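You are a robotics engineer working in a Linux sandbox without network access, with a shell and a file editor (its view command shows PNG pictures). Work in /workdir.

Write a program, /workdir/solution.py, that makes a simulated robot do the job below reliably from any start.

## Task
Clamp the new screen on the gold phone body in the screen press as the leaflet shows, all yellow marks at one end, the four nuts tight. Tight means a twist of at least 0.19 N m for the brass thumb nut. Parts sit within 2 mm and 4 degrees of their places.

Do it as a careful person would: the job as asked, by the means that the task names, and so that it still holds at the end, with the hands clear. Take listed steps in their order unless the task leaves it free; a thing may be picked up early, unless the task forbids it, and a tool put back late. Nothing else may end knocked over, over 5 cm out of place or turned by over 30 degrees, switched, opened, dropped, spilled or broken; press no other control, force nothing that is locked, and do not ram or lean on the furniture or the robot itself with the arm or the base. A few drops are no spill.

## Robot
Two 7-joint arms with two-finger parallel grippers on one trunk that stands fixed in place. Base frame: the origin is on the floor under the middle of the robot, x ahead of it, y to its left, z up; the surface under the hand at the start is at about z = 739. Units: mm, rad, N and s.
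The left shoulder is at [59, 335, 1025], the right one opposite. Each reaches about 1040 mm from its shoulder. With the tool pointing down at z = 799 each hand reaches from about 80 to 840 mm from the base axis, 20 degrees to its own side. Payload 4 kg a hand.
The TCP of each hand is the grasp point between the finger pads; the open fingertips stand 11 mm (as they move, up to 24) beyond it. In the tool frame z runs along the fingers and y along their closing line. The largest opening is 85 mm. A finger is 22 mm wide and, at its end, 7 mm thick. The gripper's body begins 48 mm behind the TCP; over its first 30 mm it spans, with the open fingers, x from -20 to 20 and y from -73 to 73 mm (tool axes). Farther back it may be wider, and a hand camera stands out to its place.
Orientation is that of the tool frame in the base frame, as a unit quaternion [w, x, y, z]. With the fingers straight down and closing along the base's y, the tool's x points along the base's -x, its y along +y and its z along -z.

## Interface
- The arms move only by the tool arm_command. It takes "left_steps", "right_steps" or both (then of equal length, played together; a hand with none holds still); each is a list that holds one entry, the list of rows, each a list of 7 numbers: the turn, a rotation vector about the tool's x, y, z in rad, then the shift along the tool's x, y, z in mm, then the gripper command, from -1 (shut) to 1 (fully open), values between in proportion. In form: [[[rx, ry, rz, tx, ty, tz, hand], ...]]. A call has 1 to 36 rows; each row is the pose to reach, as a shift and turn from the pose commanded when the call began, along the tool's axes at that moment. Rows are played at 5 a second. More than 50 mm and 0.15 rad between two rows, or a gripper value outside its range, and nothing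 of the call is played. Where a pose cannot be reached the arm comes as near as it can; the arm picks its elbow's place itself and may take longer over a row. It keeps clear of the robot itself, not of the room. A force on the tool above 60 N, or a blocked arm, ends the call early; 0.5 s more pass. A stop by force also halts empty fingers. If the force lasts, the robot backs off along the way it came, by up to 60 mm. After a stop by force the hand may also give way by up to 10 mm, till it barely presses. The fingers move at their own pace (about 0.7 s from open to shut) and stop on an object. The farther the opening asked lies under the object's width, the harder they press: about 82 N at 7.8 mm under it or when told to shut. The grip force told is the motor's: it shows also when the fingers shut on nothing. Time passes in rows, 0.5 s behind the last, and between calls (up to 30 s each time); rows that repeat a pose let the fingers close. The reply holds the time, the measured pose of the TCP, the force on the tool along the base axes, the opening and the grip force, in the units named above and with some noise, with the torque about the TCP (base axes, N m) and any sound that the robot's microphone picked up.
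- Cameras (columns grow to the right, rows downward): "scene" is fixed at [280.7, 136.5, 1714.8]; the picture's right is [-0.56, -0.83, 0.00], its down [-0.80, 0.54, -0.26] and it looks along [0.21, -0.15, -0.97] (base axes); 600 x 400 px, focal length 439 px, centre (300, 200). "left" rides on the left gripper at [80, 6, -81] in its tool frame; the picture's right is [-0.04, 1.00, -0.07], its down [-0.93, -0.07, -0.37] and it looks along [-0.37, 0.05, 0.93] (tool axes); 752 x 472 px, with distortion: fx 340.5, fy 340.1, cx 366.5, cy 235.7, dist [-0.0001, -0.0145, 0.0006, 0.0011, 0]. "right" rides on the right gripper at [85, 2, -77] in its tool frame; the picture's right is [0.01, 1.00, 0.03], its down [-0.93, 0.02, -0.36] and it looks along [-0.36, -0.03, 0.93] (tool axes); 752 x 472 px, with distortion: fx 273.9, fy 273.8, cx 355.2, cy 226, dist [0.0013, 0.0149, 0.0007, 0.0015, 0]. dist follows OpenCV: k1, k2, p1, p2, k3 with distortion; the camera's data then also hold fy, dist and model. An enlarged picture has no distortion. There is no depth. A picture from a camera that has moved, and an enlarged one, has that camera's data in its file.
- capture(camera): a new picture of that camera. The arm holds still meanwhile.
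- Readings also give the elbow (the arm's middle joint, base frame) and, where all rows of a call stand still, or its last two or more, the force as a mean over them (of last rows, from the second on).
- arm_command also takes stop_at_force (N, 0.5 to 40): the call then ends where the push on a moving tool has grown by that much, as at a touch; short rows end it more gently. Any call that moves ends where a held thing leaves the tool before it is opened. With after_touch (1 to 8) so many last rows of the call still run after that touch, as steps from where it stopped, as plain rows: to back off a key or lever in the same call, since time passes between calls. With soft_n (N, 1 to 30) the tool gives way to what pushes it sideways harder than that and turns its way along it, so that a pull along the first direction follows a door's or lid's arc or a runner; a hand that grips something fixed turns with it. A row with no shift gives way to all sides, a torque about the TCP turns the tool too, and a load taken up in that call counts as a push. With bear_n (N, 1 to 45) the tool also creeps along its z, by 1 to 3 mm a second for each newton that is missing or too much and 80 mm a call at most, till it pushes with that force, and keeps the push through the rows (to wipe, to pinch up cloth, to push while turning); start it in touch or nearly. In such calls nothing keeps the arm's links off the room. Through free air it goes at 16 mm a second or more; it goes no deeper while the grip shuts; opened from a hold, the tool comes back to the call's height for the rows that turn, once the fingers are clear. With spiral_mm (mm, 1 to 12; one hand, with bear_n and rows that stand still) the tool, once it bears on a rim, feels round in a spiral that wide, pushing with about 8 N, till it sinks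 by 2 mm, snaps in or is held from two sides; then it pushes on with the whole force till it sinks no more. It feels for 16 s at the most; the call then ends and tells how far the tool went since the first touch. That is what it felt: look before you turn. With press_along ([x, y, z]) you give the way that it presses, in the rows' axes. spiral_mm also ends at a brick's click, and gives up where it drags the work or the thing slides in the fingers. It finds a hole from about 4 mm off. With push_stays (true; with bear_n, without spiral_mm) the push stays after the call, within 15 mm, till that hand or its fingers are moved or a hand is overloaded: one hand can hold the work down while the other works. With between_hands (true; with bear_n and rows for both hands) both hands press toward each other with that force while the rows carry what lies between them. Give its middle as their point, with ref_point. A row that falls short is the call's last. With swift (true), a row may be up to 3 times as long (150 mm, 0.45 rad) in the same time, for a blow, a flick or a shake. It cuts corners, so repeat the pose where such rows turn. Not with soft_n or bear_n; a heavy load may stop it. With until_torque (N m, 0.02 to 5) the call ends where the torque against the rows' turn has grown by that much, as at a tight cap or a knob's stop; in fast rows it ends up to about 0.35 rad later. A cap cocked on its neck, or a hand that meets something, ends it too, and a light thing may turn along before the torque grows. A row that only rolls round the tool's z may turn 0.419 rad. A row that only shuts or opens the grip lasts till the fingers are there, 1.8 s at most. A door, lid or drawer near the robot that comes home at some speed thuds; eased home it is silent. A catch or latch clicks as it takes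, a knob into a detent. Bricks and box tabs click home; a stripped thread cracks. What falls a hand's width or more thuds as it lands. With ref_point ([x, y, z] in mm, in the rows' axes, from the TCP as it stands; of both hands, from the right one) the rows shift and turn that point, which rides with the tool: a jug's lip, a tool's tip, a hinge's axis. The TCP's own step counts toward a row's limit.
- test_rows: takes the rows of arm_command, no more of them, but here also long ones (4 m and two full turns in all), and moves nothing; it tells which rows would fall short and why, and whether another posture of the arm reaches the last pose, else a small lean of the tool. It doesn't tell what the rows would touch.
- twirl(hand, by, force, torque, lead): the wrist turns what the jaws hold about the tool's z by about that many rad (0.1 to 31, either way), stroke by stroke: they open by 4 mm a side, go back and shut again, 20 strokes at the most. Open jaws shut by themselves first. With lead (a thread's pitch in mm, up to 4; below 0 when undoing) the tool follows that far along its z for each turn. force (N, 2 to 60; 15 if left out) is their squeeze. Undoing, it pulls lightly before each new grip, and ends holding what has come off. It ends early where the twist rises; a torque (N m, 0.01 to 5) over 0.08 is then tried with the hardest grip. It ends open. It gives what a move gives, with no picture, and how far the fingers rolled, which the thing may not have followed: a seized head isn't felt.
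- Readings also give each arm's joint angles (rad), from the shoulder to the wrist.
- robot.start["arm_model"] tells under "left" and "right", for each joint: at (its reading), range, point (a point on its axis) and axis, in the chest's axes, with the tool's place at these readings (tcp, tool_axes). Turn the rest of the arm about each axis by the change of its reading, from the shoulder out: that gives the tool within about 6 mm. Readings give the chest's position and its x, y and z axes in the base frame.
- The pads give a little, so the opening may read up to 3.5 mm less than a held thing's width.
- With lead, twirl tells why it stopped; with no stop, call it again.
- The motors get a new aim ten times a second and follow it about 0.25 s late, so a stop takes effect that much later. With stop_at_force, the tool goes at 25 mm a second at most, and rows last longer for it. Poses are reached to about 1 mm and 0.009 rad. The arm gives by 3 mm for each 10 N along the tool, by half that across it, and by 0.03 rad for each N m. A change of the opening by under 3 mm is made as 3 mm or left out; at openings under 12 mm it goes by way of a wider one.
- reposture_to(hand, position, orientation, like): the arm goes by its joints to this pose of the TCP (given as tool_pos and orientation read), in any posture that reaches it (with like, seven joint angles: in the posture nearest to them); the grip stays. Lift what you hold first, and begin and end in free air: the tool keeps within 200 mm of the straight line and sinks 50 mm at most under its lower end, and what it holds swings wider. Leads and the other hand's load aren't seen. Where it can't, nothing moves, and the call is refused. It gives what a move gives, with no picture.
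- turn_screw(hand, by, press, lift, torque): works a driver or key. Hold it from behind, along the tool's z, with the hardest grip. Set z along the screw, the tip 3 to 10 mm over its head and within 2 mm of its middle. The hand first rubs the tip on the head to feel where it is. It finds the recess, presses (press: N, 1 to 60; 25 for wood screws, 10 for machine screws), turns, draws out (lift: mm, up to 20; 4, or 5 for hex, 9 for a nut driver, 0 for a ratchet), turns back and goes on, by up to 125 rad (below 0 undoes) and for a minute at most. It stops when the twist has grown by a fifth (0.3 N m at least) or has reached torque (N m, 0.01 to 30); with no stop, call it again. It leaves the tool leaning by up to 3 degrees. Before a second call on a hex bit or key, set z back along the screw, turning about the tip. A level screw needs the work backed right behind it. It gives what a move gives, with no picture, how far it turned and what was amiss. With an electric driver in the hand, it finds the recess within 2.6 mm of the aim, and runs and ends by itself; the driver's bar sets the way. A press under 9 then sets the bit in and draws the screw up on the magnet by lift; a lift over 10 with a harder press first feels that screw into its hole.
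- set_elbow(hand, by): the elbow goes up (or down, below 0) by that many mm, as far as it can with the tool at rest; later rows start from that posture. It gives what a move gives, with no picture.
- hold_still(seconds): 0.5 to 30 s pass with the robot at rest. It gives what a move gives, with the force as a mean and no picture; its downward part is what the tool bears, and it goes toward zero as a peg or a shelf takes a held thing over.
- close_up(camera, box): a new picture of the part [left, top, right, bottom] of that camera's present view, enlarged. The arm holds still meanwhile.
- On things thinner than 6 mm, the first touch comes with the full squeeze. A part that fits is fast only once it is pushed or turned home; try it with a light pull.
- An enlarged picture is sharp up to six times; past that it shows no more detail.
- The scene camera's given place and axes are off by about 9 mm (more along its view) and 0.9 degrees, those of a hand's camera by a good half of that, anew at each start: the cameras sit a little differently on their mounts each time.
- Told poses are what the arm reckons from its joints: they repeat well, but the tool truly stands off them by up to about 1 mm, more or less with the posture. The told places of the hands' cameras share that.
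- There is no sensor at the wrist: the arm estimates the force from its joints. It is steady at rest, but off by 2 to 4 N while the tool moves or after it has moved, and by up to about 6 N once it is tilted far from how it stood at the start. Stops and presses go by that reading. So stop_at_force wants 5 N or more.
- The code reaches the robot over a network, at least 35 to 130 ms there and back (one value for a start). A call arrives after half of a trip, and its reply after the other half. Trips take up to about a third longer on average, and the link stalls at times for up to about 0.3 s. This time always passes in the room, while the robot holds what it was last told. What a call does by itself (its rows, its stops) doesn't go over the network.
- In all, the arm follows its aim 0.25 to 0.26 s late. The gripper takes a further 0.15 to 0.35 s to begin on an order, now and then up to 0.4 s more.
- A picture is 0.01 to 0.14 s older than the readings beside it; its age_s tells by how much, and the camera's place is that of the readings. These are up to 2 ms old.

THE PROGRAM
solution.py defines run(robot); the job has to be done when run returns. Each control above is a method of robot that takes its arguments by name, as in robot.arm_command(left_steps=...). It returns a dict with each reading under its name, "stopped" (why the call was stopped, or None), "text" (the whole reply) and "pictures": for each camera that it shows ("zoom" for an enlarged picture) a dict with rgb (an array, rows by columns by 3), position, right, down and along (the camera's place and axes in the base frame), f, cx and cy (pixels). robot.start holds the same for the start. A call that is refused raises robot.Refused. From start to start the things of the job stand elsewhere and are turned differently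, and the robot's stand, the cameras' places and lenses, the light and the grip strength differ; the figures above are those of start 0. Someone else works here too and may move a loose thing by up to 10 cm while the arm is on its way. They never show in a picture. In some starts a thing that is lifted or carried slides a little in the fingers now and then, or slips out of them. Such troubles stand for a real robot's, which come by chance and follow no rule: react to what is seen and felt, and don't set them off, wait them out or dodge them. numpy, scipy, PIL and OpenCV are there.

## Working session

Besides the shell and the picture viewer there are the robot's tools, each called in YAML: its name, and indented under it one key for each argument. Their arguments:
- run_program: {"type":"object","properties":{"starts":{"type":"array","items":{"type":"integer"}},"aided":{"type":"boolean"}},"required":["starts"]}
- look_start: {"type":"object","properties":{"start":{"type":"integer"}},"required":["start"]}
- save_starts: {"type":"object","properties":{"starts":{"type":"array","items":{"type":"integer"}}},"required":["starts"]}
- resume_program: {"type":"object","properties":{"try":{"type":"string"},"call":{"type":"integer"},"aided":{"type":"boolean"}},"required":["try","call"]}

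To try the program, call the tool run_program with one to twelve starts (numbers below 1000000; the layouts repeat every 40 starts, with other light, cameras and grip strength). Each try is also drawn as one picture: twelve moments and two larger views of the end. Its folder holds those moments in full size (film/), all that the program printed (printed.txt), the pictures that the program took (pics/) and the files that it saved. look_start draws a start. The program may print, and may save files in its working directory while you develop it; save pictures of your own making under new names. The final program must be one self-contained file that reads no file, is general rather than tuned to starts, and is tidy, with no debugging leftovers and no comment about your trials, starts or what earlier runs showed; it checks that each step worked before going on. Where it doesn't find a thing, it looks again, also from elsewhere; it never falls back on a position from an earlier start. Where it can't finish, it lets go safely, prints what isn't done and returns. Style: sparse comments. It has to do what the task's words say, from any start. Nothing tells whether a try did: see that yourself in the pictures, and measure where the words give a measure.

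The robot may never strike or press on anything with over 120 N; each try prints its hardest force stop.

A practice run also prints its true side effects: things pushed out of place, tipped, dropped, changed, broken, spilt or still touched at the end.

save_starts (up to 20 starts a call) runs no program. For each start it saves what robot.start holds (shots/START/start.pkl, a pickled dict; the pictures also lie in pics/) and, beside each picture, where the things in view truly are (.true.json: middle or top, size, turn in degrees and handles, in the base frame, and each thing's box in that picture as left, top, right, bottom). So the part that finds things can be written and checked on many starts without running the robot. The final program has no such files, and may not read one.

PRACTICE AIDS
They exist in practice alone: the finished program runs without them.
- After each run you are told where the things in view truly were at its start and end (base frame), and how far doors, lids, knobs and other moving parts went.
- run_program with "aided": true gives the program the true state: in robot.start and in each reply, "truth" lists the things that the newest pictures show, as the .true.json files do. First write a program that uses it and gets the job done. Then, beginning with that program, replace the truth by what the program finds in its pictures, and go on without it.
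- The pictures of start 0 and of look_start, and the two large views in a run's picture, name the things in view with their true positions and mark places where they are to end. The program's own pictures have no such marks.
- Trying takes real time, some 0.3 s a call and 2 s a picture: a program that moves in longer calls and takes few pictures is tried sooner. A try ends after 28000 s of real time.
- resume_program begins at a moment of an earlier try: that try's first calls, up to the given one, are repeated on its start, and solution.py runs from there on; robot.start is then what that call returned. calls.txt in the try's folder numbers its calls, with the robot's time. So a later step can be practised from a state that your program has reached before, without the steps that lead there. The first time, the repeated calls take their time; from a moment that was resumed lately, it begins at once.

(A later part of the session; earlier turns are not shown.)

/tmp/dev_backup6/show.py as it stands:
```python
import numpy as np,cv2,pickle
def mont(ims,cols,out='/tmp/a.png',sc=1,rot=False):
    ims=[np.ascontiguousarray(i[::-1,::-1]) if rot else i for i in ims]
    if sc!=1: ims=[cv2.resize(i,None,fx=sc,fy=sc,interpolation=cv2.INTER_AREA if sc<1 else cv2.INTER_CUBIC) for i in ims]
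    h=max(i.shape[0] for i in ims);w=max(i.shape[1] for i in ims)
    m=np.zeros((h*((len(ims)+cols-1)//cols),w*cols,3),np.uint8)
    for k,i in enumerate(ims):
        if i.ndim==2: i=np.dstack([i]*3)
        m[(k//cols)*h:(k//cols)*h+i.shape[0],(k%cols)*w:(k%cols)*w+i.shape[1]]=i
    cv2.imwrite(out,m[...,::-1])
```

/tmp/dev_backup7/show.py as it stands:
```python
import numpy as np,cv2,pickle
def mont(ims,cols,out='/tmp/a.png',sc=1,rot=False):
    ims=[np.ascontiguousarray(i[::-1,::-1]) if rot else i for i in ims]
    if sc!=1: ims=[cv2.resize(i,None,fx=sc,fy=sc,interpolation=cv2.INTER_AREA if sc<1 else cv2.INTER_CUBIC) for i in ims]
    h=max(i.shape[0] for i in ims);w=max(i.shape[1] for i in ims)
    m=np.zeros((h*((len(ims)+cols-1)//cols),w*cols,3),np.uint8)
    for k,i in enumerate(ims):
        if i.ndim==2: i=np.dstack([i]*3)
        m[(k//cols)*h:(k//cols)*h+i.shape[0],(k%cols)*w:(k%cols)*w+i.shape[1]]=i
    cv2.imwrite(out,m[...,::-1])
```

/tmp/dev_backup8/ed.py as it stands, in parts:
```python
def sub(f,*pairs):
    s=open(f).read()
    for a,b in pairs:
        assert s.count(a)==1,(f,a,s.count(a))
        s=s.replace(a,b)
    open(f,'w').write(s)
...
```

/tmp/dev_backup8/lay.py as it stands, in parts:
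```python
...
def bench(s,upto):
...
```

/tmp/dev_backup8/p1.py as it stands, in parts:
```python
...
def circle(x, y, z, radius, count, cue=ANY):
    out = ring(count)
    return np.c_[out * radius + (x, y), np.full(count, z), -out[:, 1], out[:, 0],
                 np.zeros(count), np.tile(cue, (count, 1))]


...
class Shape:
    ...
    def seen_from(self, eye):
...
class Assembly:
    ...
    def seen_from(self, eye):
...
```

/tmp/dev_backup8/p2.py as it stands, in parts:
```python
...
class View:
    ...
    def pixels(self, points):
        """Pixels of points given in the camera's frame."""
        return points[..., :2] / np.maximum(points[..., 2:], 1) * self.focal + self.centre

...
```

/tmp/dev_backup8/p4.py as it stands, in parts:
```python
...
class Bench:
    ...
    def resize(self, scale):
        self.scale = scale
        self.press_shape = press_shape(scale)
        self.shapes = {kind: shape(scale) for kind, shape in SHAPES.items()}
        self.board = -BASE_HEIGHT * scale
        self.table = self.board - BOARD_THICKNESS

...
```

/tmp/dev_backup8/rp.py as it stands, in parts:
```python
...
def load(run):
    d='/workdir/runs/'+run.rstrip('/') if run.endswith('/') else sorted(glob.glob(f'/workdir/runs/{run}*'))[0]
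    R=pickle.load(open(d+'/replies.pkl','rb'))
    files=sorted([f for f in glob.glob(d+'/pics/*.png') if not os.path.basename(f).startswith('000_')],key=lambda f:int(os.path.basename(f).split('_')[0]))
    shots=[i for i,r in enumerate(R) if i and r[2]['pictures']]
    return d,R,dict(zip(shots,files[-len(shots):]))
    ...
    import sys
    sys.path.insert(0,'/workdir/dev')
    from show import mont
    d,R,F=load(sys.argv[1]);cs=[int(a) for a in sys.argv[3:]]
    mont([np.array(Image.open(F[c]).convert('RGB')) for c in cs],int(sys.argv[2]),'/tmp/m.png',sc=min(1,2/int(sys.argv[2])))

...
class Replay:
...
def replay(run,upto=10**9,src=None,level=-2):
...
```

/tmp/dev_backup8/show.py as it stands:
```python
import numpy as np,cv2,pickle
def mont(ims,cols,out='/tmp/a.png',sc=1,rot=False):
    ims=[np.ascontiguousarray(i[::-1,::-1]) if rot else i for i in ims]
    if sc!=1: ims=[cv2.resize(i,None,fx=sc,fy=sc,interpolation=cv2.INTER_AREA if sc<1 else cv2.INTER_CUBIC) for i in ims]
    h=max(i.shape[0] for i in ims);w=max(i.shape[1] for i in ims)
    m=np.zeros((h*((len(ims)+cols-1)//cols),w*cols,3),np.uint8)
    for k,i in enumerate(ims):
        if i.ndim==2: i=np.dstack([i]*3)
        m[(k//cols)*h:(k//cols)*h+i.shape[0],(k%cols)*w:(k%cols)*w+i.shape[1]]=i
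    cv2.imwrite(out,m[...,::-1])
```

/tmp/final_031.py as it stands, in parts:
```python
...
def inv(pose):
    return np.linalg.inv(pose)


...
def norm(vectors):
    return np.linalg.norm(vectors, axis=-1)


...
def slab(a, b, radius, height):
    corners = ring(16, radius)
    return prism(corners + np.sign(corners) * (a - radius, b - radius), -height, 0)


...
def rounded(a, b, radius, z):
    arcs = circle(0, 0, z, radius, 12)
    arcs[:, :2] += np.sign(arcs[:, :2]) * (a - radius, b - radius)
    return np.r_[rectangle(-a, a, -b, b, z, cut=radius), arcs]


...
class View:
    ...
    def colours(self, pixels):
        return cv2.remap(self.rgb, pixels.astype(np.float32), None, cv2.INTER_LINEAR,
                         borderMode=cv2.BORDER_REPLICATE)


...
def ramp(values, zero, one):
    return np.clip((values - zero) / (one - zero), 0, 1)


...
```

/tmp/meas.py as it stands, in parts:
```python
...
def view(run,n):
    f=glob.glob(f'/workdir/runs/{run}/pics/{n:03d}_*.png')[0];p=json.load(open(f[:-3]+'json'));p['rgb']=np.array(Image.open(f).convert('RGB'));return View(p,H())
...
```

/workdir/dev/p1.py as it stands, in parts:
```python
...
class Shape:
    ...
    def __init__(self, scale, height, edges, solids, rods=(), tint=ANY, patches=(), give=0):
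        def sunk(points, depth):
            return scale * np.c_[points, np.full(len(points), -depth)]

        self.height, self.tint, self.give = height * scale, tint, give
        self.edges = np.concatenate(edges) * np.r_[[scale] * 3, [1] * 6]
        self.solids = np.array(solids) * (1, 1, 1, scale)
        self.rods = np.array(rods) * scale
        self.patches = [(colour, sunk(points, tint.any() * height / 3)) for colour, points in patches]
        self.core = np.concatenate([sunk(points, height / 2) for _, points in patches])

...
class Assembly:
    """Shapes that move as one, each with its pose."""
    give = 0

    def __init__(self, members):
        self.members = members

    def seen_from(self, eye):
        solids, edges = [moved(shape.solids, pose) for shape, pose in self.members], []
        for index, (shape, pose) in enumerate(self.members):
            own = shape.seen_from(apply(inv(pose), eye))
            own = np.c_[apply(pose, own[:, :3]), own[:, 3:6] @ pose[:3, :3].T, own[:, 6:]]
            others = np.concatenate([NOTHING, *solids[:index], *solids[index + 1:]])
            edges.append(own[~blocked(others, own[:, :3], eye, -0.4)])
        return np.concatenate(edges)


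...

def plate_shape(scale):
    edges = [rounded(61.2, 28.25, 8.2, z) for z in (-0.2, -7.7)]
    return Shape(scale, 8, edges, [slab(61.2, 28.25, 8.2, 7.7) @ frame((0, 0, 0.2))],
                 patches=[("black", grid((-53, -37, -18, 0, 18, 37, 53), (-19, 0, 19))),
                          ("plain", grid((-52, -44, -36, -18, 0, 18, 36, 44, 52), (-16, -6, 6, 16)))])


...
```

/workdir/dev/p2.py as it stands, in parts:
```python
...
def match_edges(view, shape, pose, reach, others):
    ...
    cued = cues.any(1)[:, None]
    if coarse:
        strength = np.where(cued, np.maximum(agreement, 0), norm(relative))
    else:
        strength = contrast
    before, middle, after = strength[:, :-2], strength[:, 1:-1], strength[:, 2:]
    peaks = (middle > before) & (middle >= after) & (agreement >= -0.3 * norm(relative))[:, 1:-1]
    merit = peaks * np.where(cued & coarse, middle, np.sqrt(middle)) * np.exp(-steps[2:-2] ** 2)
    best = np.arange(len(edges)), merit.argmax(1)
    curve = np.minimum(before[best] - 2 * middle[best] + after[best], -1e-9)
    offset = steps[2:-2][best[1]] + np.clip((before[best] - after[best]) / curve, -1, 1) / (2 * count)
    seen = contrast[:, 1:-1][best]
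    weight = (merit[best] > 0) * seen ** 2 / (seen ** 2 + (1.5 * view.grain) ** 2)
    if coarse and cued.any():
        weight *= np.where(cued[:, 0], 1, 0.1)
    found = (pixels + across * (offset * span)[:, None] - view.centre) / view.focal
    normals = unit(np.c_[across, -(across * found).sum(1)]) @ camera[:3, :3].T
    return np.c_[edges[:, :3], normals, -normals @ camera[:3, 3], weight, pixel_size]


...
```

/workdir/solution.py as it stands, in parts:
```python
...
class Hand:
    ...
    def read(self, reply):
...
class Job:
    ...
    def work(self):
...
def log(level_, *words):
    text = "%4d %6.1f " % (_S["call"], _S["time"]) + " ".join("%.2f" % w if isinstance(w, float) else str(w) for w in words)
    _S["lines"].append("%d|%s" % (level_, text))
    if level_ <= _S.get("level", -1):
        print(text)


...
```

```bash
cd /workdir && grep -E "  press |placed|twist|tight\?|RETRY|(sight|locate|inspect|down|gripped) plate" runs/032_start39/log.txt | cut -c1-190; echo; grep -E "placed plate|twist|RETRY|(sight|locate|inspect|down|gripped) plate" runs/032_start34/log.txt | cut -c1-190
```

```text
2|  43   77.6   press 0.92 [0.02 0.12 0.28] -0.04
2|  49   85.9   press 0.96 [ 0.07 -0.17  0.66] 0.03
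0|  49   85.9 placed mould off [-0.27  0.27 -0.63] [ 0.09 -0.22 -0.24]
2|  59  108.8   press 0.95 [-0.61  1.69  1.02] -0.15
2|  65  118.0   press 0.91 [-0.04 -0.23  0.82] -0.00
0|  65  118.0 placed mould off [ 0.01 -0.46 -0.71] [ 0.03  0.04 -0.22]
2|  75  139.2   press 0.74 [ 0.56 -1.29  0.27] 0.19
2|  81  149.9   press 0.89 [-0.09  0.07  0.39] -0.02
0|  81  149.9 placed body off [ 0.13 -0.16  0.8 ] [0.03 0.14 0.24]
2|  89  162.3   press 0.86 [0.03 0.3  0.24] -0.02
2|  95  171.0   press 0.84 [-0.12 -0.27  0.4 ] 0.02
0|  95  171.0 placed screen off [-0.36  0.34  0.3 ] [ 0.02  0.1  -0.04]
2| 108  203.8   press 0.75 [-0.36  0.37  0.98] -0.21
2| 117  217.8   press 0.90 [0.03 0.   1.02] 0.00
0| 117  217.8 placed foam off [ 0.28 -0.47  0.04] [-0.08 -0.05 -0.37]
1| 119  220.8 locate plate (169.8 71.5 3.1 y0.7 s0.6) 0.92 c1.00 [ 0.75 -1.26  0.18] [ 0.12 -0.27 -0.02] T[-0.6 -0.5  0.5] yaw 90.0/-90 tilt 0
1| 121  226.2 gripped plate 57.9 58.0 [0.9 0.5 1.1] [ 0.78  0.26 -0.1 ]
1| 125  231.1 sight plate 0.95 c1.00 [-0.34 -0.49  1.18] [-0.55  0.5  -0.14] T[ 0.  -0.1  1.2] yaw 90.0/-90 tilt 1
2| 125  231.1   press 0.94 [0.04 0.04 0.68] -0.03
1| 127  233.5 sight plate 0.81 c1.00 [-1.58  0.21  0.64] [-0.68 -1.17 -0.21] T[-0.1  1.2  2.1] yaw 90.0/-91 tilt 1
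1| 128  236.0 down plate [0.9  0.33 1.49] [-1.2  0.8  6.6]
1| 131  239.7 locate plate (2.4 0.8 31.0 y0.0 s0.3) 0.94 c1.00 [2.45 0.83 0.55] [0.16 0.3  0.  ] T[ 0.2 -0.6  0.9] yaw 90.0/-91 tilt 0
2| 131  239.7   press 0.87 [-0.08  0.08  0.85] 0.04
0| 131  239.7 placed plate off [2.56 0.75 0.37] [ 0.15  0.36 -0.04]
0| 131  239.7 RETRY plate it does not sit in its place
1| 137  249.9 inspect plate (2.5 0.7 31.0 y-0.0 s0.3) 3 0.90 (2.5 0.9 30.5 y0.1 s0.2) T[ 0.3 -0.6  0.4] yaw 90.0/-90 tilt 0
1| 139  251.8 locate plate (2.5 0.9 31.2 y0.1 s0.3) 0.91 c1.00 [0.03 0.04 0.66] [-0.02  0.4   0.05] T[ 0.3 -0.6  1. ] yaw 90.0/-90 tilt 0
2| 139  251.8   press 0.89 [-0.08  0.11  1.1 ] 0.01
0| 139  251.8 placed plate off [2.62 0.82 0.24] [-0.17  0.4   0.09]
1| 141  256.3 gripped plate 57.9 58.0 [0.6 1.2 1.2] [ 0.09 -0.39  0.17]
1| 145  260.6 sight plate 0.95 c1.00 [-0.32 -0.31  0.05] [ 0.41 -0.07 -0.03] T[ 0.5 -1.   1. ] yaw 90.0/-91 tilt 0
2| 145  260.6   press 0.89 [-0.01  0.06  0.92] -0.02
1| 147  263.0 sight plate 0.91 c1.00 [-1.49  0.1   0.15] [-0.38 -0.98 -0.17] T[0.4 1.3 1.5] yaw 90.0/-91 tilt 0
1| 148  265.5 down plate [0.91 0.12 0.32] [-1.6  0.4  5.5]
1| 151  269.2 locate plate (-0.3 0.5 31.8 y-0.1 s1.1) 0.90 c1.00 [-0.28  0.51  1.09] [-0.04 -1.06 -0.12] T[0.1 1.2 1.7] yaw 90.0/-91 tilt 0
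2| 151  269.2   press 0.91 [ 0.01 -0.14  1.14] 0.01
0| 151  269.2 placed plate off [-0.25  0.65  0.86] [-0.04 -0.97 -0.12]
2| 159  283.7   press 0.86 [0.35 0.45 0.95] -0.06
2| 165  291.7   press 0.88 [-0.17 -0.15  1.24] 0.08
0| 165  291.7 placed bar off [-0.4  -0.11 -0.25] [ 0.06 -0.54  0.08]
2| 174  308.1   press 0.86 [ 0.39 -0.96  0.47] 0.10
2| 180  315.8   press 0.88 [-0.04 -0.05  0.58] 0.04
0| 180  315.8 placed bar off [ 0.54 -0.73 -0.63] [-0.26  0.29 -0.03]
2| 188  331.1   press 0.85 [-0.19  0.1   0.57] 0.06
1| 226  454.9 twist [0.   0.02] [25.7 25.7] 0.01 base -0.02
1| 227  455.9 twist [0.   0.02 0.01] [25.7 25.7 25.7] 0.01 base -0.02
1| 228  457.0 twist [0.   0.02 0.01 0.44] [25.7 25.7 25.7 25.7] 0.22 base -0.02
1| 229  458.0 twist [0.   0.02 0.01 0.44 0.81] [25.7 25.7 25.7 25.7 25.7] 0.62 base -0.02
0| 230  459.2 tight? True 2280.00 T[0.2 0.3 6.3] yaw -31.0/82 tilt 0
2| 232  460.9   press 0.85 [-0.59  0.14  0.22] -1.73
0| 232  460.9 placed nut off [-0.28  0.17 -0.61] [ -0.17   0.21 121.98]
2| 241  479.4   press 0.88 [-0.45  0.92  1.13] -0.17
1| 279  592.5 twist [0.  0.4] [24.8 24.8] 0.20 base 0.00
1| 280  593.5 twist [0.   0.4  0.22] [24.8 24.8 24.8] 0.31 base 0.00
1| 281  594.5 twist [0.   0.4  0.22 0.87] [24.8 24.8 24.8 24.8] 0.54 base 0.00
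0| 282  595.8 tight? True 2280.00 T[ 2.1 -2.5  7. ] yaw 125.0/178 tilt 0
2| 284  597.4   press 0.90 [ 0.75 -0.1   0.72] -2.25
0| 284  597.4 placed nut off [-0.42  0.19 -0.57] [-0.23  0.01 64.21]
2| 292  613.9   press 0.84 [-0.79 -1.    1.03] -0.01
1| 330  733.3 twist [0.  0.2] [24.8 24.8] 0.10 base 0.02
1| 331  734.3 twist [0.   0.2  0.45] [24.8 24.8 24.8] 0.33 base 0.02
1| 332  735.4 twist [0.   0.2  0.45 0.73] [24.8 24.8 24.8 24.8] 0.59 base 0.02
0| 333  736.6 tight? True 2280.00 T[ 0.8 -1.1  7.4] yaw -63.0/-155 tilt 0
2| 335  738.2   press 0.79 [0.47 0.03 0.88] -0.05
0| 335  738.2 placed nut off [-0.37  0.34 -0.7 ] [ 0.24 -0.25 34.47]
2| 344  757.9   press 0.90 [-0.08 -0.77  0.45] 0.18
1| 382  871.9 twist [0.   0.33] [26.  25.7] 0.16 base -0.10
1| 383  872.9 twist [0.   0.33 0.26] [26.  25.7 25.7] 0.29 base -0.10
1| 384  874.0 twist [0.   0.33 0.26 0.31] [26.  25.7 25.7 25.7] 0.29 base -0.10
1| 385  875.0 twist [0.   0.33 0.26 0.31 0.61] [26.  25.7 25.7 25.7 25.7] 0.46 base -0.10
0| 386  876.2 tight? True 2287.50 T[ 0.6 -2.5  5.9] yaw -53.0/86 tilt 0
2| 388  877.9   press 0.86 [-0.63 -0.83  0.28] -1.33
0| 388  877.9 placed nut off [-0.2  -0.01 -0.08] [ -0.19   0.33 125.58]

1| 117  191.8 locate plate (184.3 65.2 1.3 y175.3 s0.4) 0.92 c1.00 [-1.3   0.85  0.34] [-0.06  0.33 -0.21] T[-0.2 -1.2 -0.7] yaw 87.0/87 tilt 0
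1| 119  196.8 gripped plate 56.4 56.5 [-0.3  0.2  0.6] [-1.16 -0.15  0.19]
1| 123  201.3 sight plate 0.91 c1.00 [1.31 0.26 0.68] [ 0.19 -0.66  0.15] T[-0.5 -0.3 -0.1] yaw 91.0/91 tilt 0
1| 125  205.0 sight plate 0.90 c1.00 [-0.22  0.16  0.53] [1.03 0.13 0.09] T[ 0.1 -0.4  0.5] yaw 91.0/91 tilt 0
1| 126  207.2 down plate [0.3  0.63 0.4 ] [ 0.2 -0.1  4.9]
1| 129  211.0 locate plate (-3.5 -0.5 29.0 y180.0 s1.4) 0.90 c1.00 [3.47 0.52 0.63] [-0.01  1.41 -0.01] T[-0.6  2.7  0.2] yaw 91.0/91 tilt 0
0| 129  211.0 placed plate off [3.47 0.76 0.83] [-0.02  1.41  0.02]
0| 129  211.0 RETRY plate it does not sit in its place
1| 135  220.5 inspect plate (-3.5 -0.8 29.0 y-180.0 s1.4) 3 0.86 (-1.0 -0.8 28.0 y-180.0 s0.2) T[-0.6  0.3 -0.7] yaw 91.0/91 tilt 0
1| 137  244.7 locate plate (-3.2 -0.7 28.9 y179.9 s1.0) 0.94 c1.00 [ 2.25 -0.11  0.82] [ 0.02  1.13 -0.1 ] T[-0.5  2.5  0.1] yaw 91.0/91 tilt 0
0| 137  244.7 placed plate off [3.54 0.72 1.17] [ 0.09  1.04 -0.05]
1| 139  248.6 gripped plate 56.4 56.7 [-0.4 -2.1  1.5] [-0.02  0.66 -0.25]
1| 143  252.5 sight plate 0.97 c1.00 [-3.27 -0.09 -0.23] [-0.27 -1.6  -0.11] T[-0.   0.   0.1] yaw 91.0/91 tilt 1
1| 145  256.3 sight plate 0.96 c1.00 [0.04 0.09 0.22] [0.74 0.19 0.14] T[0.2 0.3 0.2] yaw 91.0/91 tilt 0
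1| 146  258.4 down plate [0.41 0.16 0.3 ] [-1.5 -0.5  5. ]
1| 149  261.9 locate plate (-0.1 -0.2 28.7 y-179.8 s0.4) 0.86 c1.00 [0.06 0.24 0.47] [-0.01 -0.37  0.22] T[-0.1  0.3 -0.1] yaw 92.0/92 tilt 0
0| 149  261.9 placed plate off [-0.02  0.49  0.29] [-0.01 -0.38  0.2 ]
1| 217  422.9 twist [0.   0.38] [23.9 23.9] 0.19 base 0.04
1| 218  423.9 twist [0.   0.38 0.61] [23.9 23.9 23.9] 0.49 base 0.04
1| 264  543.0 twist [0.   0.68] [23.9 23.9] 0.34 base 0.07
1| 265  544.0 twist [0.   0.68 0.53] [23.9 23.9 23.9] 0.60 base 0.07
1| 331  714.3 twist [0.   0.03] [25.6 25.6] 0.02 base -0.09
1| 332  715.2 twist [0.   0.03 0.52] [25.6 25.6 25.6] 0.28 base -0.09
1| 333  716.2 twist [0.   0.03 0.52 0.65] [25.6 25.6 25.6 25.6] 0.59 base -0.09
0| 341  729.5 RETRY nut the fingers did not get hold
1| 391  856.8 twist [0.   0.61] [23.9 23.9] 0.30 base -0.11
1| 392  857.7 twist [0.   0.61 0.61] [23.9 23.9 23.9] 0.61 base -0.11
```

```bash
cd /workdir && cat > /tmp/pv.py <<'E'
import sys,pickle,cv2,io,contextlib
sys.path.insert(0,'/workdir/dev')
from rp import *
from show import mont
ims=[]
for run,calls in(('032_start39/',(125,127,151)),('032_start34/',(125,129,149))):
    with contextlib.redirect_stdout(io.StringIO()): G,job,fits=replay(run,max(calls))
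    sh=job.bench.shapes['plate'];s=job.bench.scale
    for c in calls:
        f=[f for f in fits if f['call']==c and f['shape'].height==sh.height and not f['shape'].tint.any()][0] if 0 else [f for f in fits if f['call']==c and getattr(f['shape'],'patches',[[0]])[0][0]=='black'][0]
        v=f['views'][0];pose=f['out'].pose;M=G['inv'](v.pose)@pose
        im=cv2.resize((255*np.clip(v.rgb/200,0,1)**.6).astype(np.uint8),None,fx=5,fy=5,interpolation=cv2.INTER_CUBIC)
        e=f['shape'].seen_from(G['inv'](M)[:3,3]);px=(v.pixels(G['apply'](M,e[:,:3]))+.5)*5-.5
        for p,z in zip(px,e[:,2]): cv2.circle(im,tuple(int(v) for v in np.round(p*8)),14,(255,0,255) if z>-3 else (0,255,255),-1,cv2.LINE_AA,3)
        near=np.sign(G['inv'](M)[0,3])
        for end in (near,-near):
            q=(v.pixels(G['apply'](M,[(end*58*s,0,0)]))[0]*5).astype(int)
            w=560 if end==near else 190
            ims.append(np.pad(im,((200,200),(600,600),(0,0)))[q[1]+90:q[1]+310,q[0]+600-w+(0 if end==near else 250):q[0]+600+w+(0 if end==near else 250)])
cv2.imwrite('/tmp/m.png',np.vstack([np.hstack(ims[i:i+2]) for i in range(0,len(ims),2)])[...,::-1])
E
python /tmp/pv.py
```

```text
(no output)
```

View /tmp/m.png

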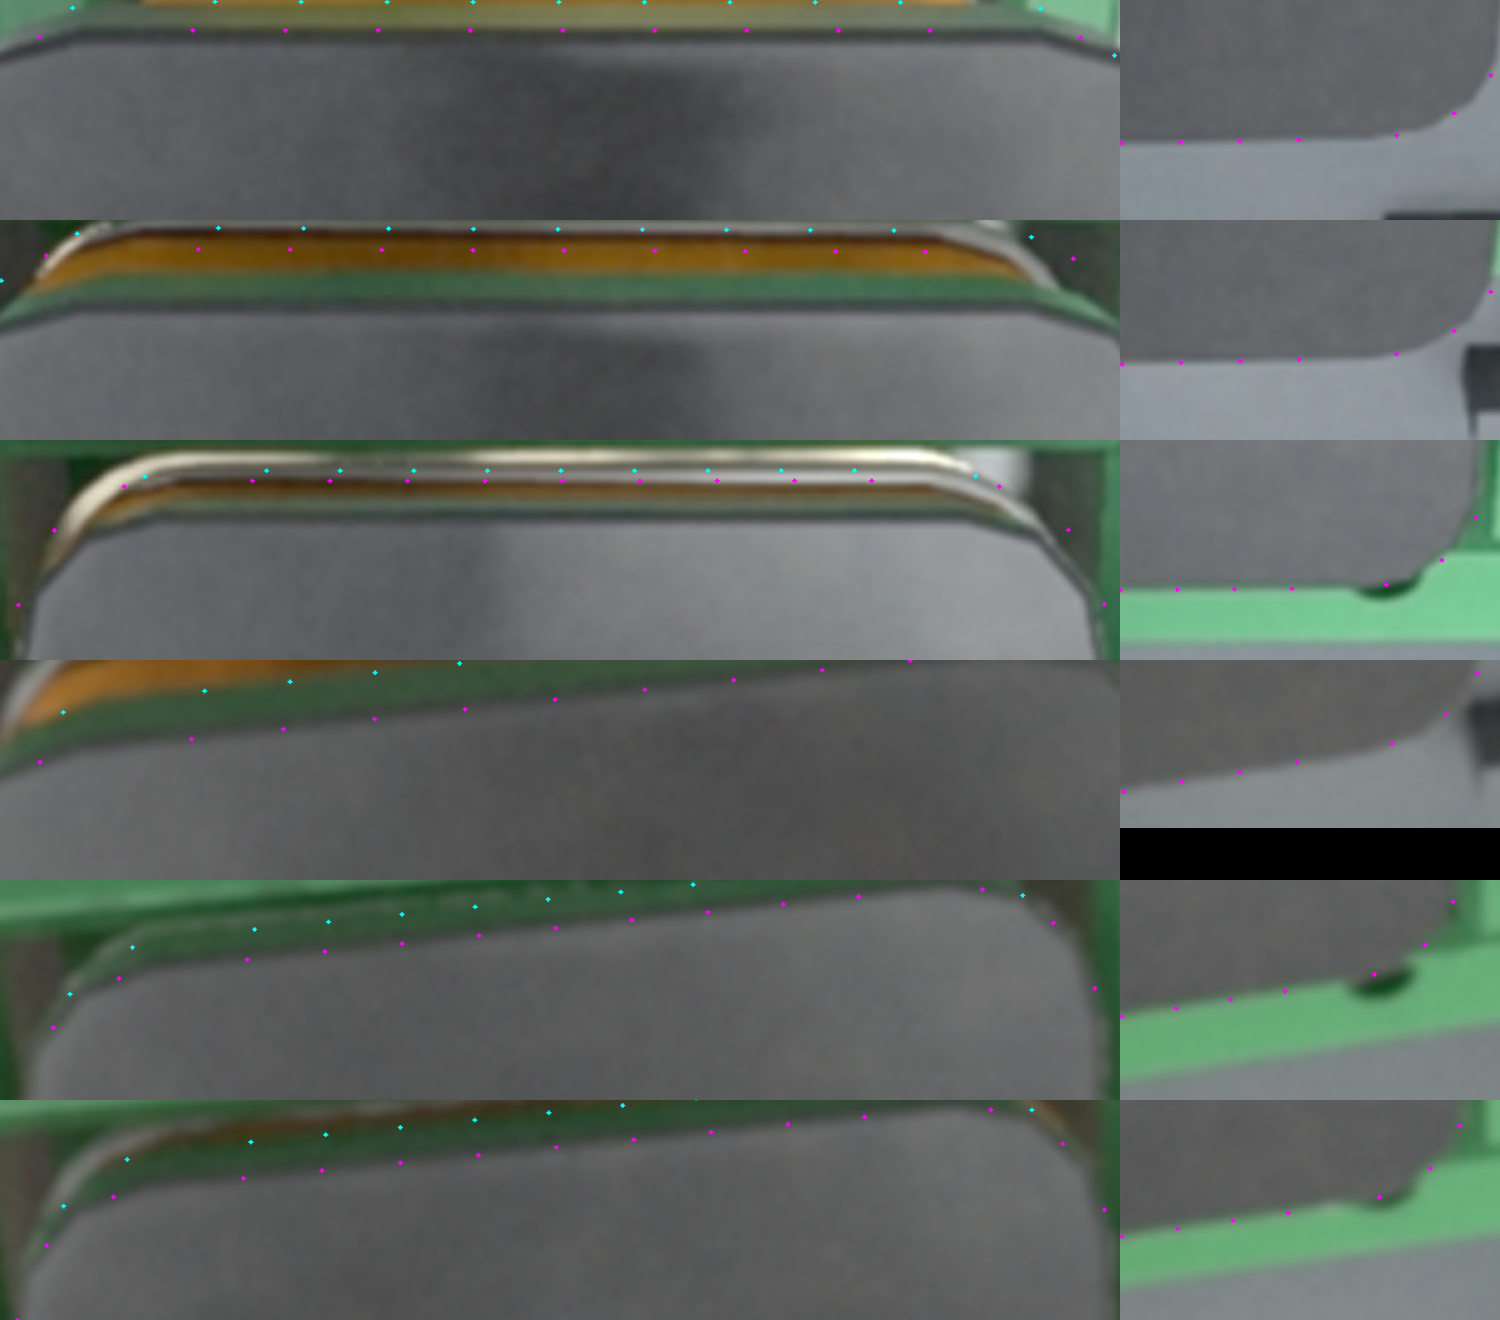

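```bash
cd /workdir && cat > /tmp/collect.py <<'E'
import sys,re,io,contextlib,pickle
sys.path.insert(0,'/workdir/dev')
from rp import *
from multiprocessing import Pool
def one(run):
    L=open(f'/workdir/runs/{run}/log.txt').read()
    upto=int(re.findall(r'\| *(\d+) +[\d.]+ placed plate',L)[-1])
    r=Replay(run+'/',upto);G={'__name__':'sol'}
    exec(open(r.d+'/solution.py').read(),G);G['_S']['level']=-2
    keep=[];bf=G['best_fit'];fp=G['fit_pose'];pin=G['Bench'].press_in
    def pack(v): return dict(rgb=v.rgb.astype(np.float16),focal=v.focal,centre=v.centre,grain=v.grain,told=v.pose,fingers=v.fingers,white=v.hand.white)
    isplate=lambda sh:getattr(sh,'patches',[[0]])[0][0]=='black'
    def best_fit(view,shape,guesses,slack,others,*a):
        o=bf(view,shape,guesses,slack,others,*a)
        if isplate(shape): keep.append(dict(call=r.i,who=sys._getframe(1).f_code.co_name,view=pack(view),args=(guesses,slack,others,*a),out=tuple(o),tool=view.hand.pose,scale=job.bench.scale,truth=[t for t in G['_S']['truth'] if 'pressure' in t['name']]))
        return o
    def press_in(b,view):
        P=pin(b,view)
        if keep and keep[-1]['call']==r.i: keep[-1]['P']=P
        return P
    G['best_fit']=best_fit;G['Bench'].press_in=press_in
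    job=G['Job'](G['_Recorder'](r))
    with contextlib.redirect_stdout(io.StringIO()):
        try: job.work()
        except Done: pass
    pickle.dump(keep,open(f'/tmp/plate_{run}.pkl','wb'))
    return run+' '+' '.join('%s%d'%(k['who'][0],k['call']) for k in keep)
if __name__=='__main__':
    with Pool(2) as p:
        for l in p.imap(one,sys.argv[1:]): print(l,flush=True)
E
time python /tmp/collect.py $(ls runs | grep -E '^(028|029|032)_')
```

```text
028_start20 l118 s124 s126 l130
028_start21 l118 s124 s126 l130
028_start22 l152 s158 s160 l164
028_start23 l133 s139 s141 l145
028_start24 l119 s125 s127 l131
028_start25 l156 l169 s175 s177 l181
028_start26 l179 s185 s187 l191
028_start27 l117 s123 s125 l129
029_start1003 l144 s150 s152 l156
029_start12345 l149 s155 s157 l162 l171 s177 s179 l183
029_start130 l120 s126 s128 l132
029_start2019 l131 s137 s139 l143
029_start213 l122 s128 s130 l134
029_start266 l141 s147 s149 l153
029_start41 l177 s183 s185 l189
029_start5026 l137 s143 s145 l149
029_start54321 l177 s183 s185 l189
029_start7777 l121 s127 s129 l133
029_start85 l132 s138 s140 l144
029_start99842 l163 s169 s171 l175
032_start34 l117 s123 s125 l129 l137 s143 s145 l149
032_start39 l119 s125 s127 l131 l139 s145 s147 l151
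real	4m29.177s
user	8m23.257s
sys	0m3.427s
```

```bash
cd /workdir && cat dev/ed.py && cat > /tmp/pe.py <<'E'
import pickle,glob,numpy as np,sys
from multiprocessing import Pool
np.set_printoptions(precision=1,suppress=True,linewidth=200,floatmode='fixed',sign=' ')
SRC=open('/tmp/final_031.py').read()
def variant(name):
    s=SRC
    o=dict(x.split('=') for x in name.split(',') if '=' in x)
    if 'plain' in name:
        s=s.replace("    give = 0\n","    give, plain = 0, False\n").replace("        self.rods = np.array(rods) * scale\n","        self.rods = np.array(rods) * scale\n        self.plain = 'plain' in dict(patches)\n")
        s=s.replace("    best = np.arange(len(edges)), merit.argmax(1)\n","""    trust = np.ones_like(merit)
    if shape.plain:
        inner = view.colours((pixels + across * (span + %s / pixel_size)[:, None])[:, None])
        foreign = ramp(norm(np.log((profile + 10) / (inner + 10))), %s, %s) * (edges[:, 2:3] > -1)
        passed = np.cumsum(foreign[:, ::-1], 1)[:, ::-1] * (span * pixel_size / count)[:, None]
        trust = np.exp(-(passed[:, 2:-2] / (%s + reach / 8)) ** 2)
    best = np.arange(len(edges)), (merit * trust).argmax(1)
"""%(o.get('in',3),o.get('lo',.2),o.get('hi',.5),o.get('w',1)))
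        s=s.replace("weight = (merit[best] > 0) *","weight = (merit[best] > 0) * ramp(trust[best], 0, 0.4) *")
    if 'a' in o:
        s=s.replace("rounded(61.2, 28.25, 8.2, z) for z in (-0.2, -7.7)]","rounded(%s, %s, 8.2, -0.2), rounded(%s, %s, 8.2, -7.7)]"%(o['a'],o['b'],o.get('A',o['a']),o.get('B',o['b']))).replace("slab(61.2, 28.25,","slab(%s, %s,"%(o['a'],o['b']))
    G={'__name__':'s'};exec(s,G);return G
class H: camera_fix=np.eye(4)
def mk(G,d):
    v=G['View'].__new__(G['View']);v.__dict__.update(d);v.rgb=d['rgb'].astype(np.float32);v.hand=H();return v
def one(a):
    name,f=a;G=variant(name);K=pickle.load(open(f,'rb'));sh=G['plate_shape'](K[0]['scale']);inv=G['inv'];rows=[]
    R=[G['best_fit'](mk(G,k['view']),sh,*k['args']) for k in K]
    for i,k in enumerate(K):
        if k['who']=='sight' and K[i-1]['who']=='locate':
            h1,h2=inv(k['tool'])@R[i].pose,inv(K[i+1]['tool'])@R[i+1].pose
            toward=np.sign((inv(R[i].pose)@k['view']['told'])[0,3])
            d=inv(h1)@h2;e=(inv(R[i+1].pose)@R[i+2].pose);p=inv(K[i+2]['P'])@R[i+2].pose
            rows.append((f[11:-4],[toward*d[0,3],d[2,3],toward*G['turn_of'](d)[1],toward*e[0,3],p[0,3],p[1,3],p[2,3]-28.7*k['scale'],toward*G['turn_of'](inv(G['level'](0,0,0,G['heading'](p)))@p)[1],*[10*r.support for r in R[i-1:i+3]]]))
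    return rows
if __name__=='__main__':
    with Pool(2) as p:
        for name in sys.argv[1:]:
            rows=sum(p.map(one,[(name,f) for f in sorted(glob.glob('/tmp/plate_0*.pkl'))]),[])
            print('==',name,'  s2-s1: x z pitch | placed-s2 x | placed x y z pitch | supports')
            if 'show' in name:
                for n,r in rows: print('%-15s'%n,np.array(r))
            A=np.array([r for _,r in rows])
            with np.printoptions(precision=2): print('mean',A.mean(0));print('std ',A.std(0));print('min ',A.min(0))
E
python /tmp/pe.py old,show plain,show
```

```text
def sub(f,*pairs):
    s=open(f).read()
    for a,b in pairs:
        assert s.count(a)==1,(f,a,s.count(a))
        s=s.replace(a,b)
    open(f,'w').write(s)
def between(f,a,b,new):
    s=open(f).read();i=s.index(a);j=s.index(b,i) if b else len(s)
    open(f,'w').write(s[:i]+new+s[j:])
== old,show   s2-s1: x z pitch | placed-s2 x | placed x y z pitch | supports
028_start20     [-0.4  0.4  0.0 -1.1  0.2 -0.9  0.9 -0.2  9.9  9.5  9.2  9.1]
028_start21     [ 0.3 -0.2  0.4 -1.4 -0.0  0.0  1.1 -0.5  9.7  9.7  8.3  9.4]
028_start22     [-0.2  0.4 -0.1  1.4 -0.7  0.1  1.3  0.9  9.7  9.9  9.6  9.4]
028_start23     [-0.0  0.2  0.1 -0.2  0.1 -0.2  1.1 -0.6  9.9  9.7  9.0  9.4]
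028_start24     [-0.4  0.7 -0.4 -0.1 -0.3 -0.4  1.3 -0.2  8.9  9.7  9.4  8.9]
028_start25     [-0.1  0.2 -0.1 -0.5 -0.1  0.8  1.0 -0.4  9.4  9.5  9.7  9.5]
028_start26     [-0.1  0.5 -0.3  1.0 -0.5  0.1  1.0 -0.3  9.0  9.4  8.6  8.9]
028_start27     [ 0.2 -0.2 -0.0  0.3  0.6 -0.2  0.7 -0.2  9.9  9.6  9.9  9.6]
029_start1003   [-0.2  0.0  0.0  0.5 -0.8  1.0  1.0  0.6  8.8  9.5  9.1  9.1]
029_start12345  [ 2.6 -3.4  1.6 -5.5 -2.1  0.4  0.6 -0.3  9.0  9.5  7.7  8.6]
029_start12345  [ 0.0  0.0 -0.1  0.2  0.4  0.1  1.1 -0.3  8.2  9.6  9.6  9.2]
029_start130    [-0.1 -0.2 -0.1  0.5  0.3  0.6  1.0 -0.2  9.6  9.6  9.4  9.1]
029_start2019   [ 0.2  0.3 -0.0  0.9  0.6  0.6  0.9 -0.4  9.5 10.0  9.2  9.9]
029_start213    [-0.1 -0.3 -0.1  0.3 -0.1  0.4  0.9 -0.5  9.5  9.7  9.1  8.0]
029_start266    [-0.0  0.2 -0.2 -0.0 -0.7  0.9  1.0 -0.2  9.4  9.6  9.6  9.1]
029_start41     [ 0.6  0.1  0.1 -1.1  1.1  0.8  0.9 -0.4  9.9  9.5  8.7  8.8]
029_start5026   [ 0.0 -0.2 -0.2 -0.1 -0.7  0.6  0.5 -0.4  8.6  8.6  8.7  8.7]
029_start54321  [ 0.1 -0.0 -0.1  0.1 -0.2  0.6  0.8 -0.4  9.6  8.8  9.4  9.4]
029_start7777   [ 0.1 -0.2 -0.2  0.5 -0.2  0.5  1.0 -0.4  8.9  9.6  9.6  9.0]
029_start85     [ 0.0  0.4  0.4 -0.7 -0.5 -0.8  1.1  0.1  9.5  8.4  8.7  9.1]
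029_start99842  [ 2.1  0.2  1.0 -1.0 -0.0  0.6  1.2  0.9  9.4  9.5  8.7  9.5]
032_start34     [-0.2  0.1  0.1  4.1 -3.6 -0.8  1.1  1.4  9.2  9.1  9.0  9.1]
032_start34     [ 0.1  0.1  0.3  0.0 -0.1 -0.5  0.5 -0.4  9.3  9.7  9.6  8.7]
032_start39     [ 1.4  0.7  0.6 -3.1  2.2  0.7  1.0 -0.3  9.2  9.5  8.8  9.4]
032_start39     [ 1.2  0.1  0.4 -2.6  1.5  0.6  1.0 -0.5  9.1  9.5  8.3  9.4]
mean [ 0.29 -0.00  0.13 -0.30 -0.15  0.23  0.96 -0.12  9.32  9.48  9.08  9.13]
std  [ 0.74  0.75  0.43  1.70  1.07  0.55  0.21  0.51  0.43  0.37  0.52  0.38]
min  [-0.39 -3.42 -0.42 -5.47 -3.62 -0.85  0.53 -0.59  8.23  8.35  7.69  7.97]
== plain,show   s2-s1: x z pitch | placed-s2 x | placed x y z pitch | supports
028_start20     [-0.4  0.2  0.0 -1.1  0.2 -0.9  0.8 -0.1  9.9  9.5  8.7  9.4]
028_start21     [-0.3 -0.2  0.2 -0.8  0.0  0.0  1.1 -0.5  9.7  9.1  7.9  9.1]
028_start22     [-0.2  0.3 -0.1  1.3 -0.5  0.1  1.3  0.8  9.7  8.4  8.9  8.9]
028_start23     [-0.0  0.1  0.1 -0.2  0.1 -0.2  1.0 -0.6  9.9  9.5  8.6  9.5]
028_start24     [ 1.4  0.8  0.5 -1.7 -0.3 -0.4  1.2 -0.2  8.9  8.7  8.9  8.9]
028_start25     [-0.2  0.2 -0.1 -0.5 -0.2  0.8  1.0 -0.4  9.4  9.2  9.4  9.1]
028_start26     [-0.0  0.4 -0.1  0.9 -0.4  0.0  0.8 -0.2  7.7  9.6  8.2  9.4]
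028_start27     [ 0.2 -0.1 -0.0  0.3  0.5 -0.2  0.6 -0.2  9.9  9.7  9.9  9.6]
029_start1003   [-0.9 -0.1 -0.2  0.0  0.4  1.0  0.9 -0.2  9.4  8.8  7.9  8.6]
029_start12345  [-0.1 -3.7 -0.1 -2.9 -2.1  0.4  0.6 -0.3  9.0  9.4  8.8  8.6]
029_start12345  [ 0.0  0.0 -0.1  0.2  0.4  0.1  1.1 -0.3  7.8  9.1  9.0  9.1]
029_start130    [-0.1 -0.3 -0.0  0.6  0.3  0.6  1.0 -0.2  9.5  8.8  8.9  8.9]
029_start2019   [ 0.2  0.2 -0.0  0.9  0.6  0.6  0.9 -0.4  9.5  9.9  9.6  9.6]
029_start213    [-0.1 -0.3 -0.1  0.3 -0.1  0.4  0.9 -0.5  9.5  9.1  9.1  8.4]
029_start266    [ 0.0  0.1 -0.1 -0.0 -0.6  0.9  0.9 -0.2  8.9  9.1  9.1  8.9]
029_start41     [-0.3  0.1  0.3  0.1  1.3  0.8  0.8 -0.5  9.7  8.9  9.0  9.1]
029_start5026   [ 0.3 -0.2 -0.0  0.3 -0.7  0.6  0.5 -0.4  8.3  9.4  9.6  9.4]
029_start54321  [ 0.1 -0.1 -0.0  0.1 -0.2  0.6  0.7 -0.3  9.5  8.8  9.0  9.2]
029_start7777   [-0.0 -0.3 -0.3  0.6 -0.2  0.5  0.9 -0.4  8.9  9.2  8.7  8.9]
029_start85     [-0.4  0.4  0.2 -1.0  0.3 -0.8  0.8 -0.4  9.5  8.4  7.8  8.7]
029_start99842  [ 0.2 -0.0  0.2 -1.2  1.8  0.5  0.8 -0.4  9.7  9.5  9.2  8.8]
032_start34     [-0.2  0.2  0.2  1.5 -0.9 -0.8  0.5 -0.4  9.2  9.0  8.3  7.6]
032_start34     [ 0.1 -0.0  0.3  0.1 -0.1 -0.5  0.5 -0.4  7.5  8.8  8.7  8.7]
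032_start39     [ 0.5  0.5  0.3 -1.5  2.2  0.7  0.9 -0.3  8.4  9.4  8.0  9.2]
032_start39     [ 0.2 -0.1  0.0 -1.7  1.5  0.6  0.9 -0.4  9.4  9.5  9.1  9.4]
mean [ 0.01 -0.07  0.04 -0.22  0.13  0.22  0.86 -0.29  9.15  9.15  8.81  8.99]
std  [ 0.39  0.78  0.18  1.03  0.89  0.55  0.20  0.25  0.69  0.38  0.54  0.43]
min  [-0.86 -3.67 -0.25 -2.90 -2.07 -0.86  0.47 -0.56  7.47  8.35  7.85  7.59]
```

```bash
cd /workdir && python - <<'E'
import sys;sys.path.insert(0,'dev')
from ed import *
sub('/tmp/pe.py',("    if 'a' in o:","""    if 'top' in name:
        s=s.replace("    def seen_from(self, eye):\\n        edges = [self.edges]\\n","    def seen_from(self, eye):\\n        edges = [self.edges[self.edges[:, 2] > -1] if self.plain else self.edges]\\n")
    if 'a' in o:"""))
E
python /tmp/pe.py plain,top,show plain,top,w=0.6 plain,top,w=0.6,lo=.15,hi=.35 plain,top,w=1,lo=.15,hi=.35 plain,top,w=1,lo=.1,hi=.25 plain,top,w=1,lo=.15,hi=.35,in=1.5 plain,w=1,lo=.15,hi=.35 plain,w=.6,lo=.15,hi=.35 plain,top,a=61.4,b=28.4
```

```text
== plain,top,show   s2-s1: x z pitch | placed-s2 x | placed x y z pitch | supports
028_start20     [-0.3  0.2  0.1 -1.1  0.1 -0.9  0.8 -0.2  9.5  9.5  8.8  9.4]
028_start21     [-0.0 -0.2  0.3 -0.9  0.2 -0.0  1.0 -0.5  9.5  9.4  8.6  9.5]
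028_start22     [ 0.0  0.2  0.1 -0.1  1.2  0.1  0.9 -0.2  9.7  9.1  9.5  9.2]
028_start23     [ 0.0  0.2  0.1 -0.1 -0.1 -0.2  0.8 -0.6  9.8  9.1  8.8  9.7]
028_start24     [-0.2  0.6 -0.1 -0.2  0.0 -0.4  1.1 -0.3  9.7  9.2  9.2  9.2]
028_start25     [-0.1  0.3 -0.1 -0.5 -0.3  0.8  0.9 -0.4  9.5  9.2  9.2  9.2]
028_start26     [ 0.2  0.5 -0.0  1.1 -0.5  0.1  0.9 -0.2  9.5  9.5  9.4  9.5]
028_start27     [ 0.2 -0.1 -0.0  0.3  0.4 -0.2  0.6 -0.2  9.8  9.7  9.7  9.8]
029_start1003   [-0.3 -0.1  0.1 -0.4  0.8  1.0  0.8 -0.4  8.9  8.8  8.6  9.4]
029_start12345  [-0.1 -3.7  0.3 -2.6 -2.0  0.4  0.6 -0.3  9.5  9.4  8.5  8.3]
029_start12345  [ 0.0 -0.0 -0.1  0.2  0.2  0.1  1.0 -0.3  9.4  8.9  8.9  9.7]
029_start130    [ 0.1 -0.3  0.0  0.6  0.6  0.6  0.9 -0.3  9.7  9.1  9.4  9.1]
029_start2019   [ 0.2  0.2  0.0  1.0  0.5  0.6  0.8 -0.4  9.7 10.0  9.2  9.4]
029_start213    [ 0.1 -0.2 -0.0  0.5 -0.1  0.4  1.0 -0.5  9.5  9.4  9.4  9.4]
029_start266    [-0.0  0.1 -0.1  0.0 -0.5  0.9  0.8 -0.2  9.4  9.1  9.1  9.4]
029_start41     [-0.3  0.1  0.2  0.0  1.4  0.8  0.7 -0.5  9.5  8.6  9.0  9.1]
029_start5026   [ 0.3 -0.2  0.0  0.1 -0.7  0.6  0.5 -0.4  9.2  9.1  9.4  9.2]
029_start54321  [ 0.4 -0.1  0.1  0.0 -0.3  0.6  0.7 -0.3  9.4  8.6  8.6  8.9]
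029_start7777   [ 0.1 -0.3 -0.2  0.6 -0.2  0.5  0.8 -0.4  9.7  9.8  9.5  9.5]
029_start85     [-0.4  0.4  0.2 -0.9  0.3 -0.7  0.8 -0.4  9.8  9.7  9.5  9.5]
029_start99842  [ 0.2 -0.1  0.2 -0.5  1.3  0.6  1.0 -0.0  9.4  9.5  9.2  8.5]
032_start34     [-0.1  0.2  0.1  1.5 -0.8 -0.8  0.4 -0.4  9.2  8.9  8.2  8.2]
032_start34     [-0.0 -0.0  0.3  0.1 -0.1 -0.5  0.5 -0.4  8.5  8.9  8.5  8.5]
032_start39     [ 0.1  0.5  0.1 -1.5  2.2  0.7  0.9 -0.3  9.7  9.5  9.2  9.1]
032_start39     [ 0.1 -0.1 -0.0 -1.7  1.5  0.6  0.9 -0.4  9.1  9.5  9.4  9.5]
mean [ 0.01 -0.08  0.07 -0.18  0.21  0.23  0.80 -0.34  9.48  9.28  9.09  9.22]
std  [ 0.20  0.78  0.14  0.89  0.86  0.54  0.16  0.12  0.30  0.36  0.39  0.43]
min  [-0.42 -3.71 -0.22 -2.58 -1.98 -0.85  0.45 -0.55  8.48  8.63  8.25  8.18]
== plain,top,w=0.6   s2-s1: x z pitch | placed-s2 x | placed x y z pitch | supports
mean [ 0.04 -0.08  0.07 -0.20  0.25  0.21  0.71 -0.30  9.48  8.93  8.75  8.99]
std  [ 0.23  0.78  0.15  0.91  0.91  0.54  0.23  0.19  0.33  0.43  0.36  0.53]
min  [-0.42 -3.72 -0.22 -2.60 -1.96 -0.85 -0.16 -0.56  8.33  8.18  8.03  7.58]
== plain,top,w=0.6,lo=.15,hi=.35   s2-s1: x z pitch | placed-s2 x | placed x y z pitch | supports
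mean [ 0.03 -0.10  0.06 -0.17  0.30  0.18  0.48 -0.13  9.39  8.51  8.29  8.72]
std  [ 0.23  0.81  0.16  0.87  0.93  0.53  0.42  0.35  0.40  0.38  0.50  0.65]
min  [-0.38 -3.85 -0.24 -2.05 -1.97 -0.88 -0.54 -0.56  7.88  7.73  7.42  7.12]
== plain,top,w=1,lo=.15,hi=.35   s2-s1: x z pitch | placed-s2 x | placed x y z pitch | supports
mean [ 0.04 -0.09  0.08 -0.22  0.25  0.21  0.73 -0.31  9.47  9.15  9.06  9.23]
std  [ 0.21  0.79  0.15  0.93  0.91  0.54  0.24  0.19  0.31  0.40  0.36  0.42]
min  [-0.42 -3.77 -0.20 -2.63 -1.96 -0.85 -0.18 -0.56  8.48  8.43  8.33  8.33]
== plain,top,w=1,lo=.1,hi=.25   s2-s1: x z pitch | placed-s2 x | placed x y z pitch | supports
mean [ 0.07 -0.10  0.08 -0.19  0.28  0.22  0.57 -0.27  9.48  9.06  8.88  9.18]
std  [ 0.23  0.82  0.15  0.92  0.90  0.52  0.39  0.29  0.36  0.44  0.47  0.54]
min  [-0.42 -3.89 -0.19 -2.42 -1.98 -0.84 -0.57 -0.82  8.48  8.18  7.88  7.58]
== plain,top,w=1,lo=.15,hi=.35,in=1.5   s2-s1: x z pitch | placed-s2 x | placed x y z pitch | supports
mean [ 0.04 -0.09  0.07 -0.20  0.24  0.23  0.78 -0.34  9.52  9.29  9.06  9.18]
std  [ 0.20  0.79  0.15  0.91  0.89  0.54  0.16  0.11  0.34  0.35  0.42  0.44]
min  [-0.42 -3.77 -0.21 -2.64 -1.97 -0.85  0.45 -0.56  8.33  8.77  8.15  8.33]
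== plain,w=1,lo=.15,hi=.35   s2-s1: x z pitch | placed-s2 x | placed x y z pitch | supports
mean [-0.04 -0.09  0.03 -0.16  0.18  0.22  0.83 -0.32  9.09  8.98  8.68  8.96]
std  [ 0.49  0.77  0.22  0.89  0.85  0.54  0.19  0.14  0.69  0.44  0.53  0.46]
min  [-1.81 -3.67 -0.60 -2.89 -2.08 -0.85  0.48 -0.57  7.34  7.92  7.72  7.59]
== plain,w=.6,lo=.15,hi=.35   s2-s1: x z pitch | placed-s2 x | placed x y z pitch | supports
mean [-0.06 -0.10  0.02 -0.26  0.32  0.19  0.59 -0.22  8.92  8.56  8.11  8.46]
std  [ 0.42  0.80  0.22  0.99  1.00  0.53  0.33  0.35  0.80  0.50  0.71  0.69]
min  [-1.82 -3.79 -0.62 -2.85 -2.09 -0.84 -0.18 -1.00  7.22  7.14  6.88  7.12]
== plain,top,a=61.4,b=28.4   s2-s1: x z pitch | placed-s2 x | placed x y z pitch | supports
mean [-0.01 -0.07  0.07 -0.16  0.27  0.24  0.16 -0.20  9.49  9.31  9.11  9.30]
std  [ 0.24  0.78  0.13  0.89  0.99  0.54  0.16  0.12  0.34  0.31  0.35  0.36]
min  [-0.62 -3.70 -0.22 -2.54 -2.27 -0.79 -0.20 -0.41  8.48  8.79  8.39  8.33]
```

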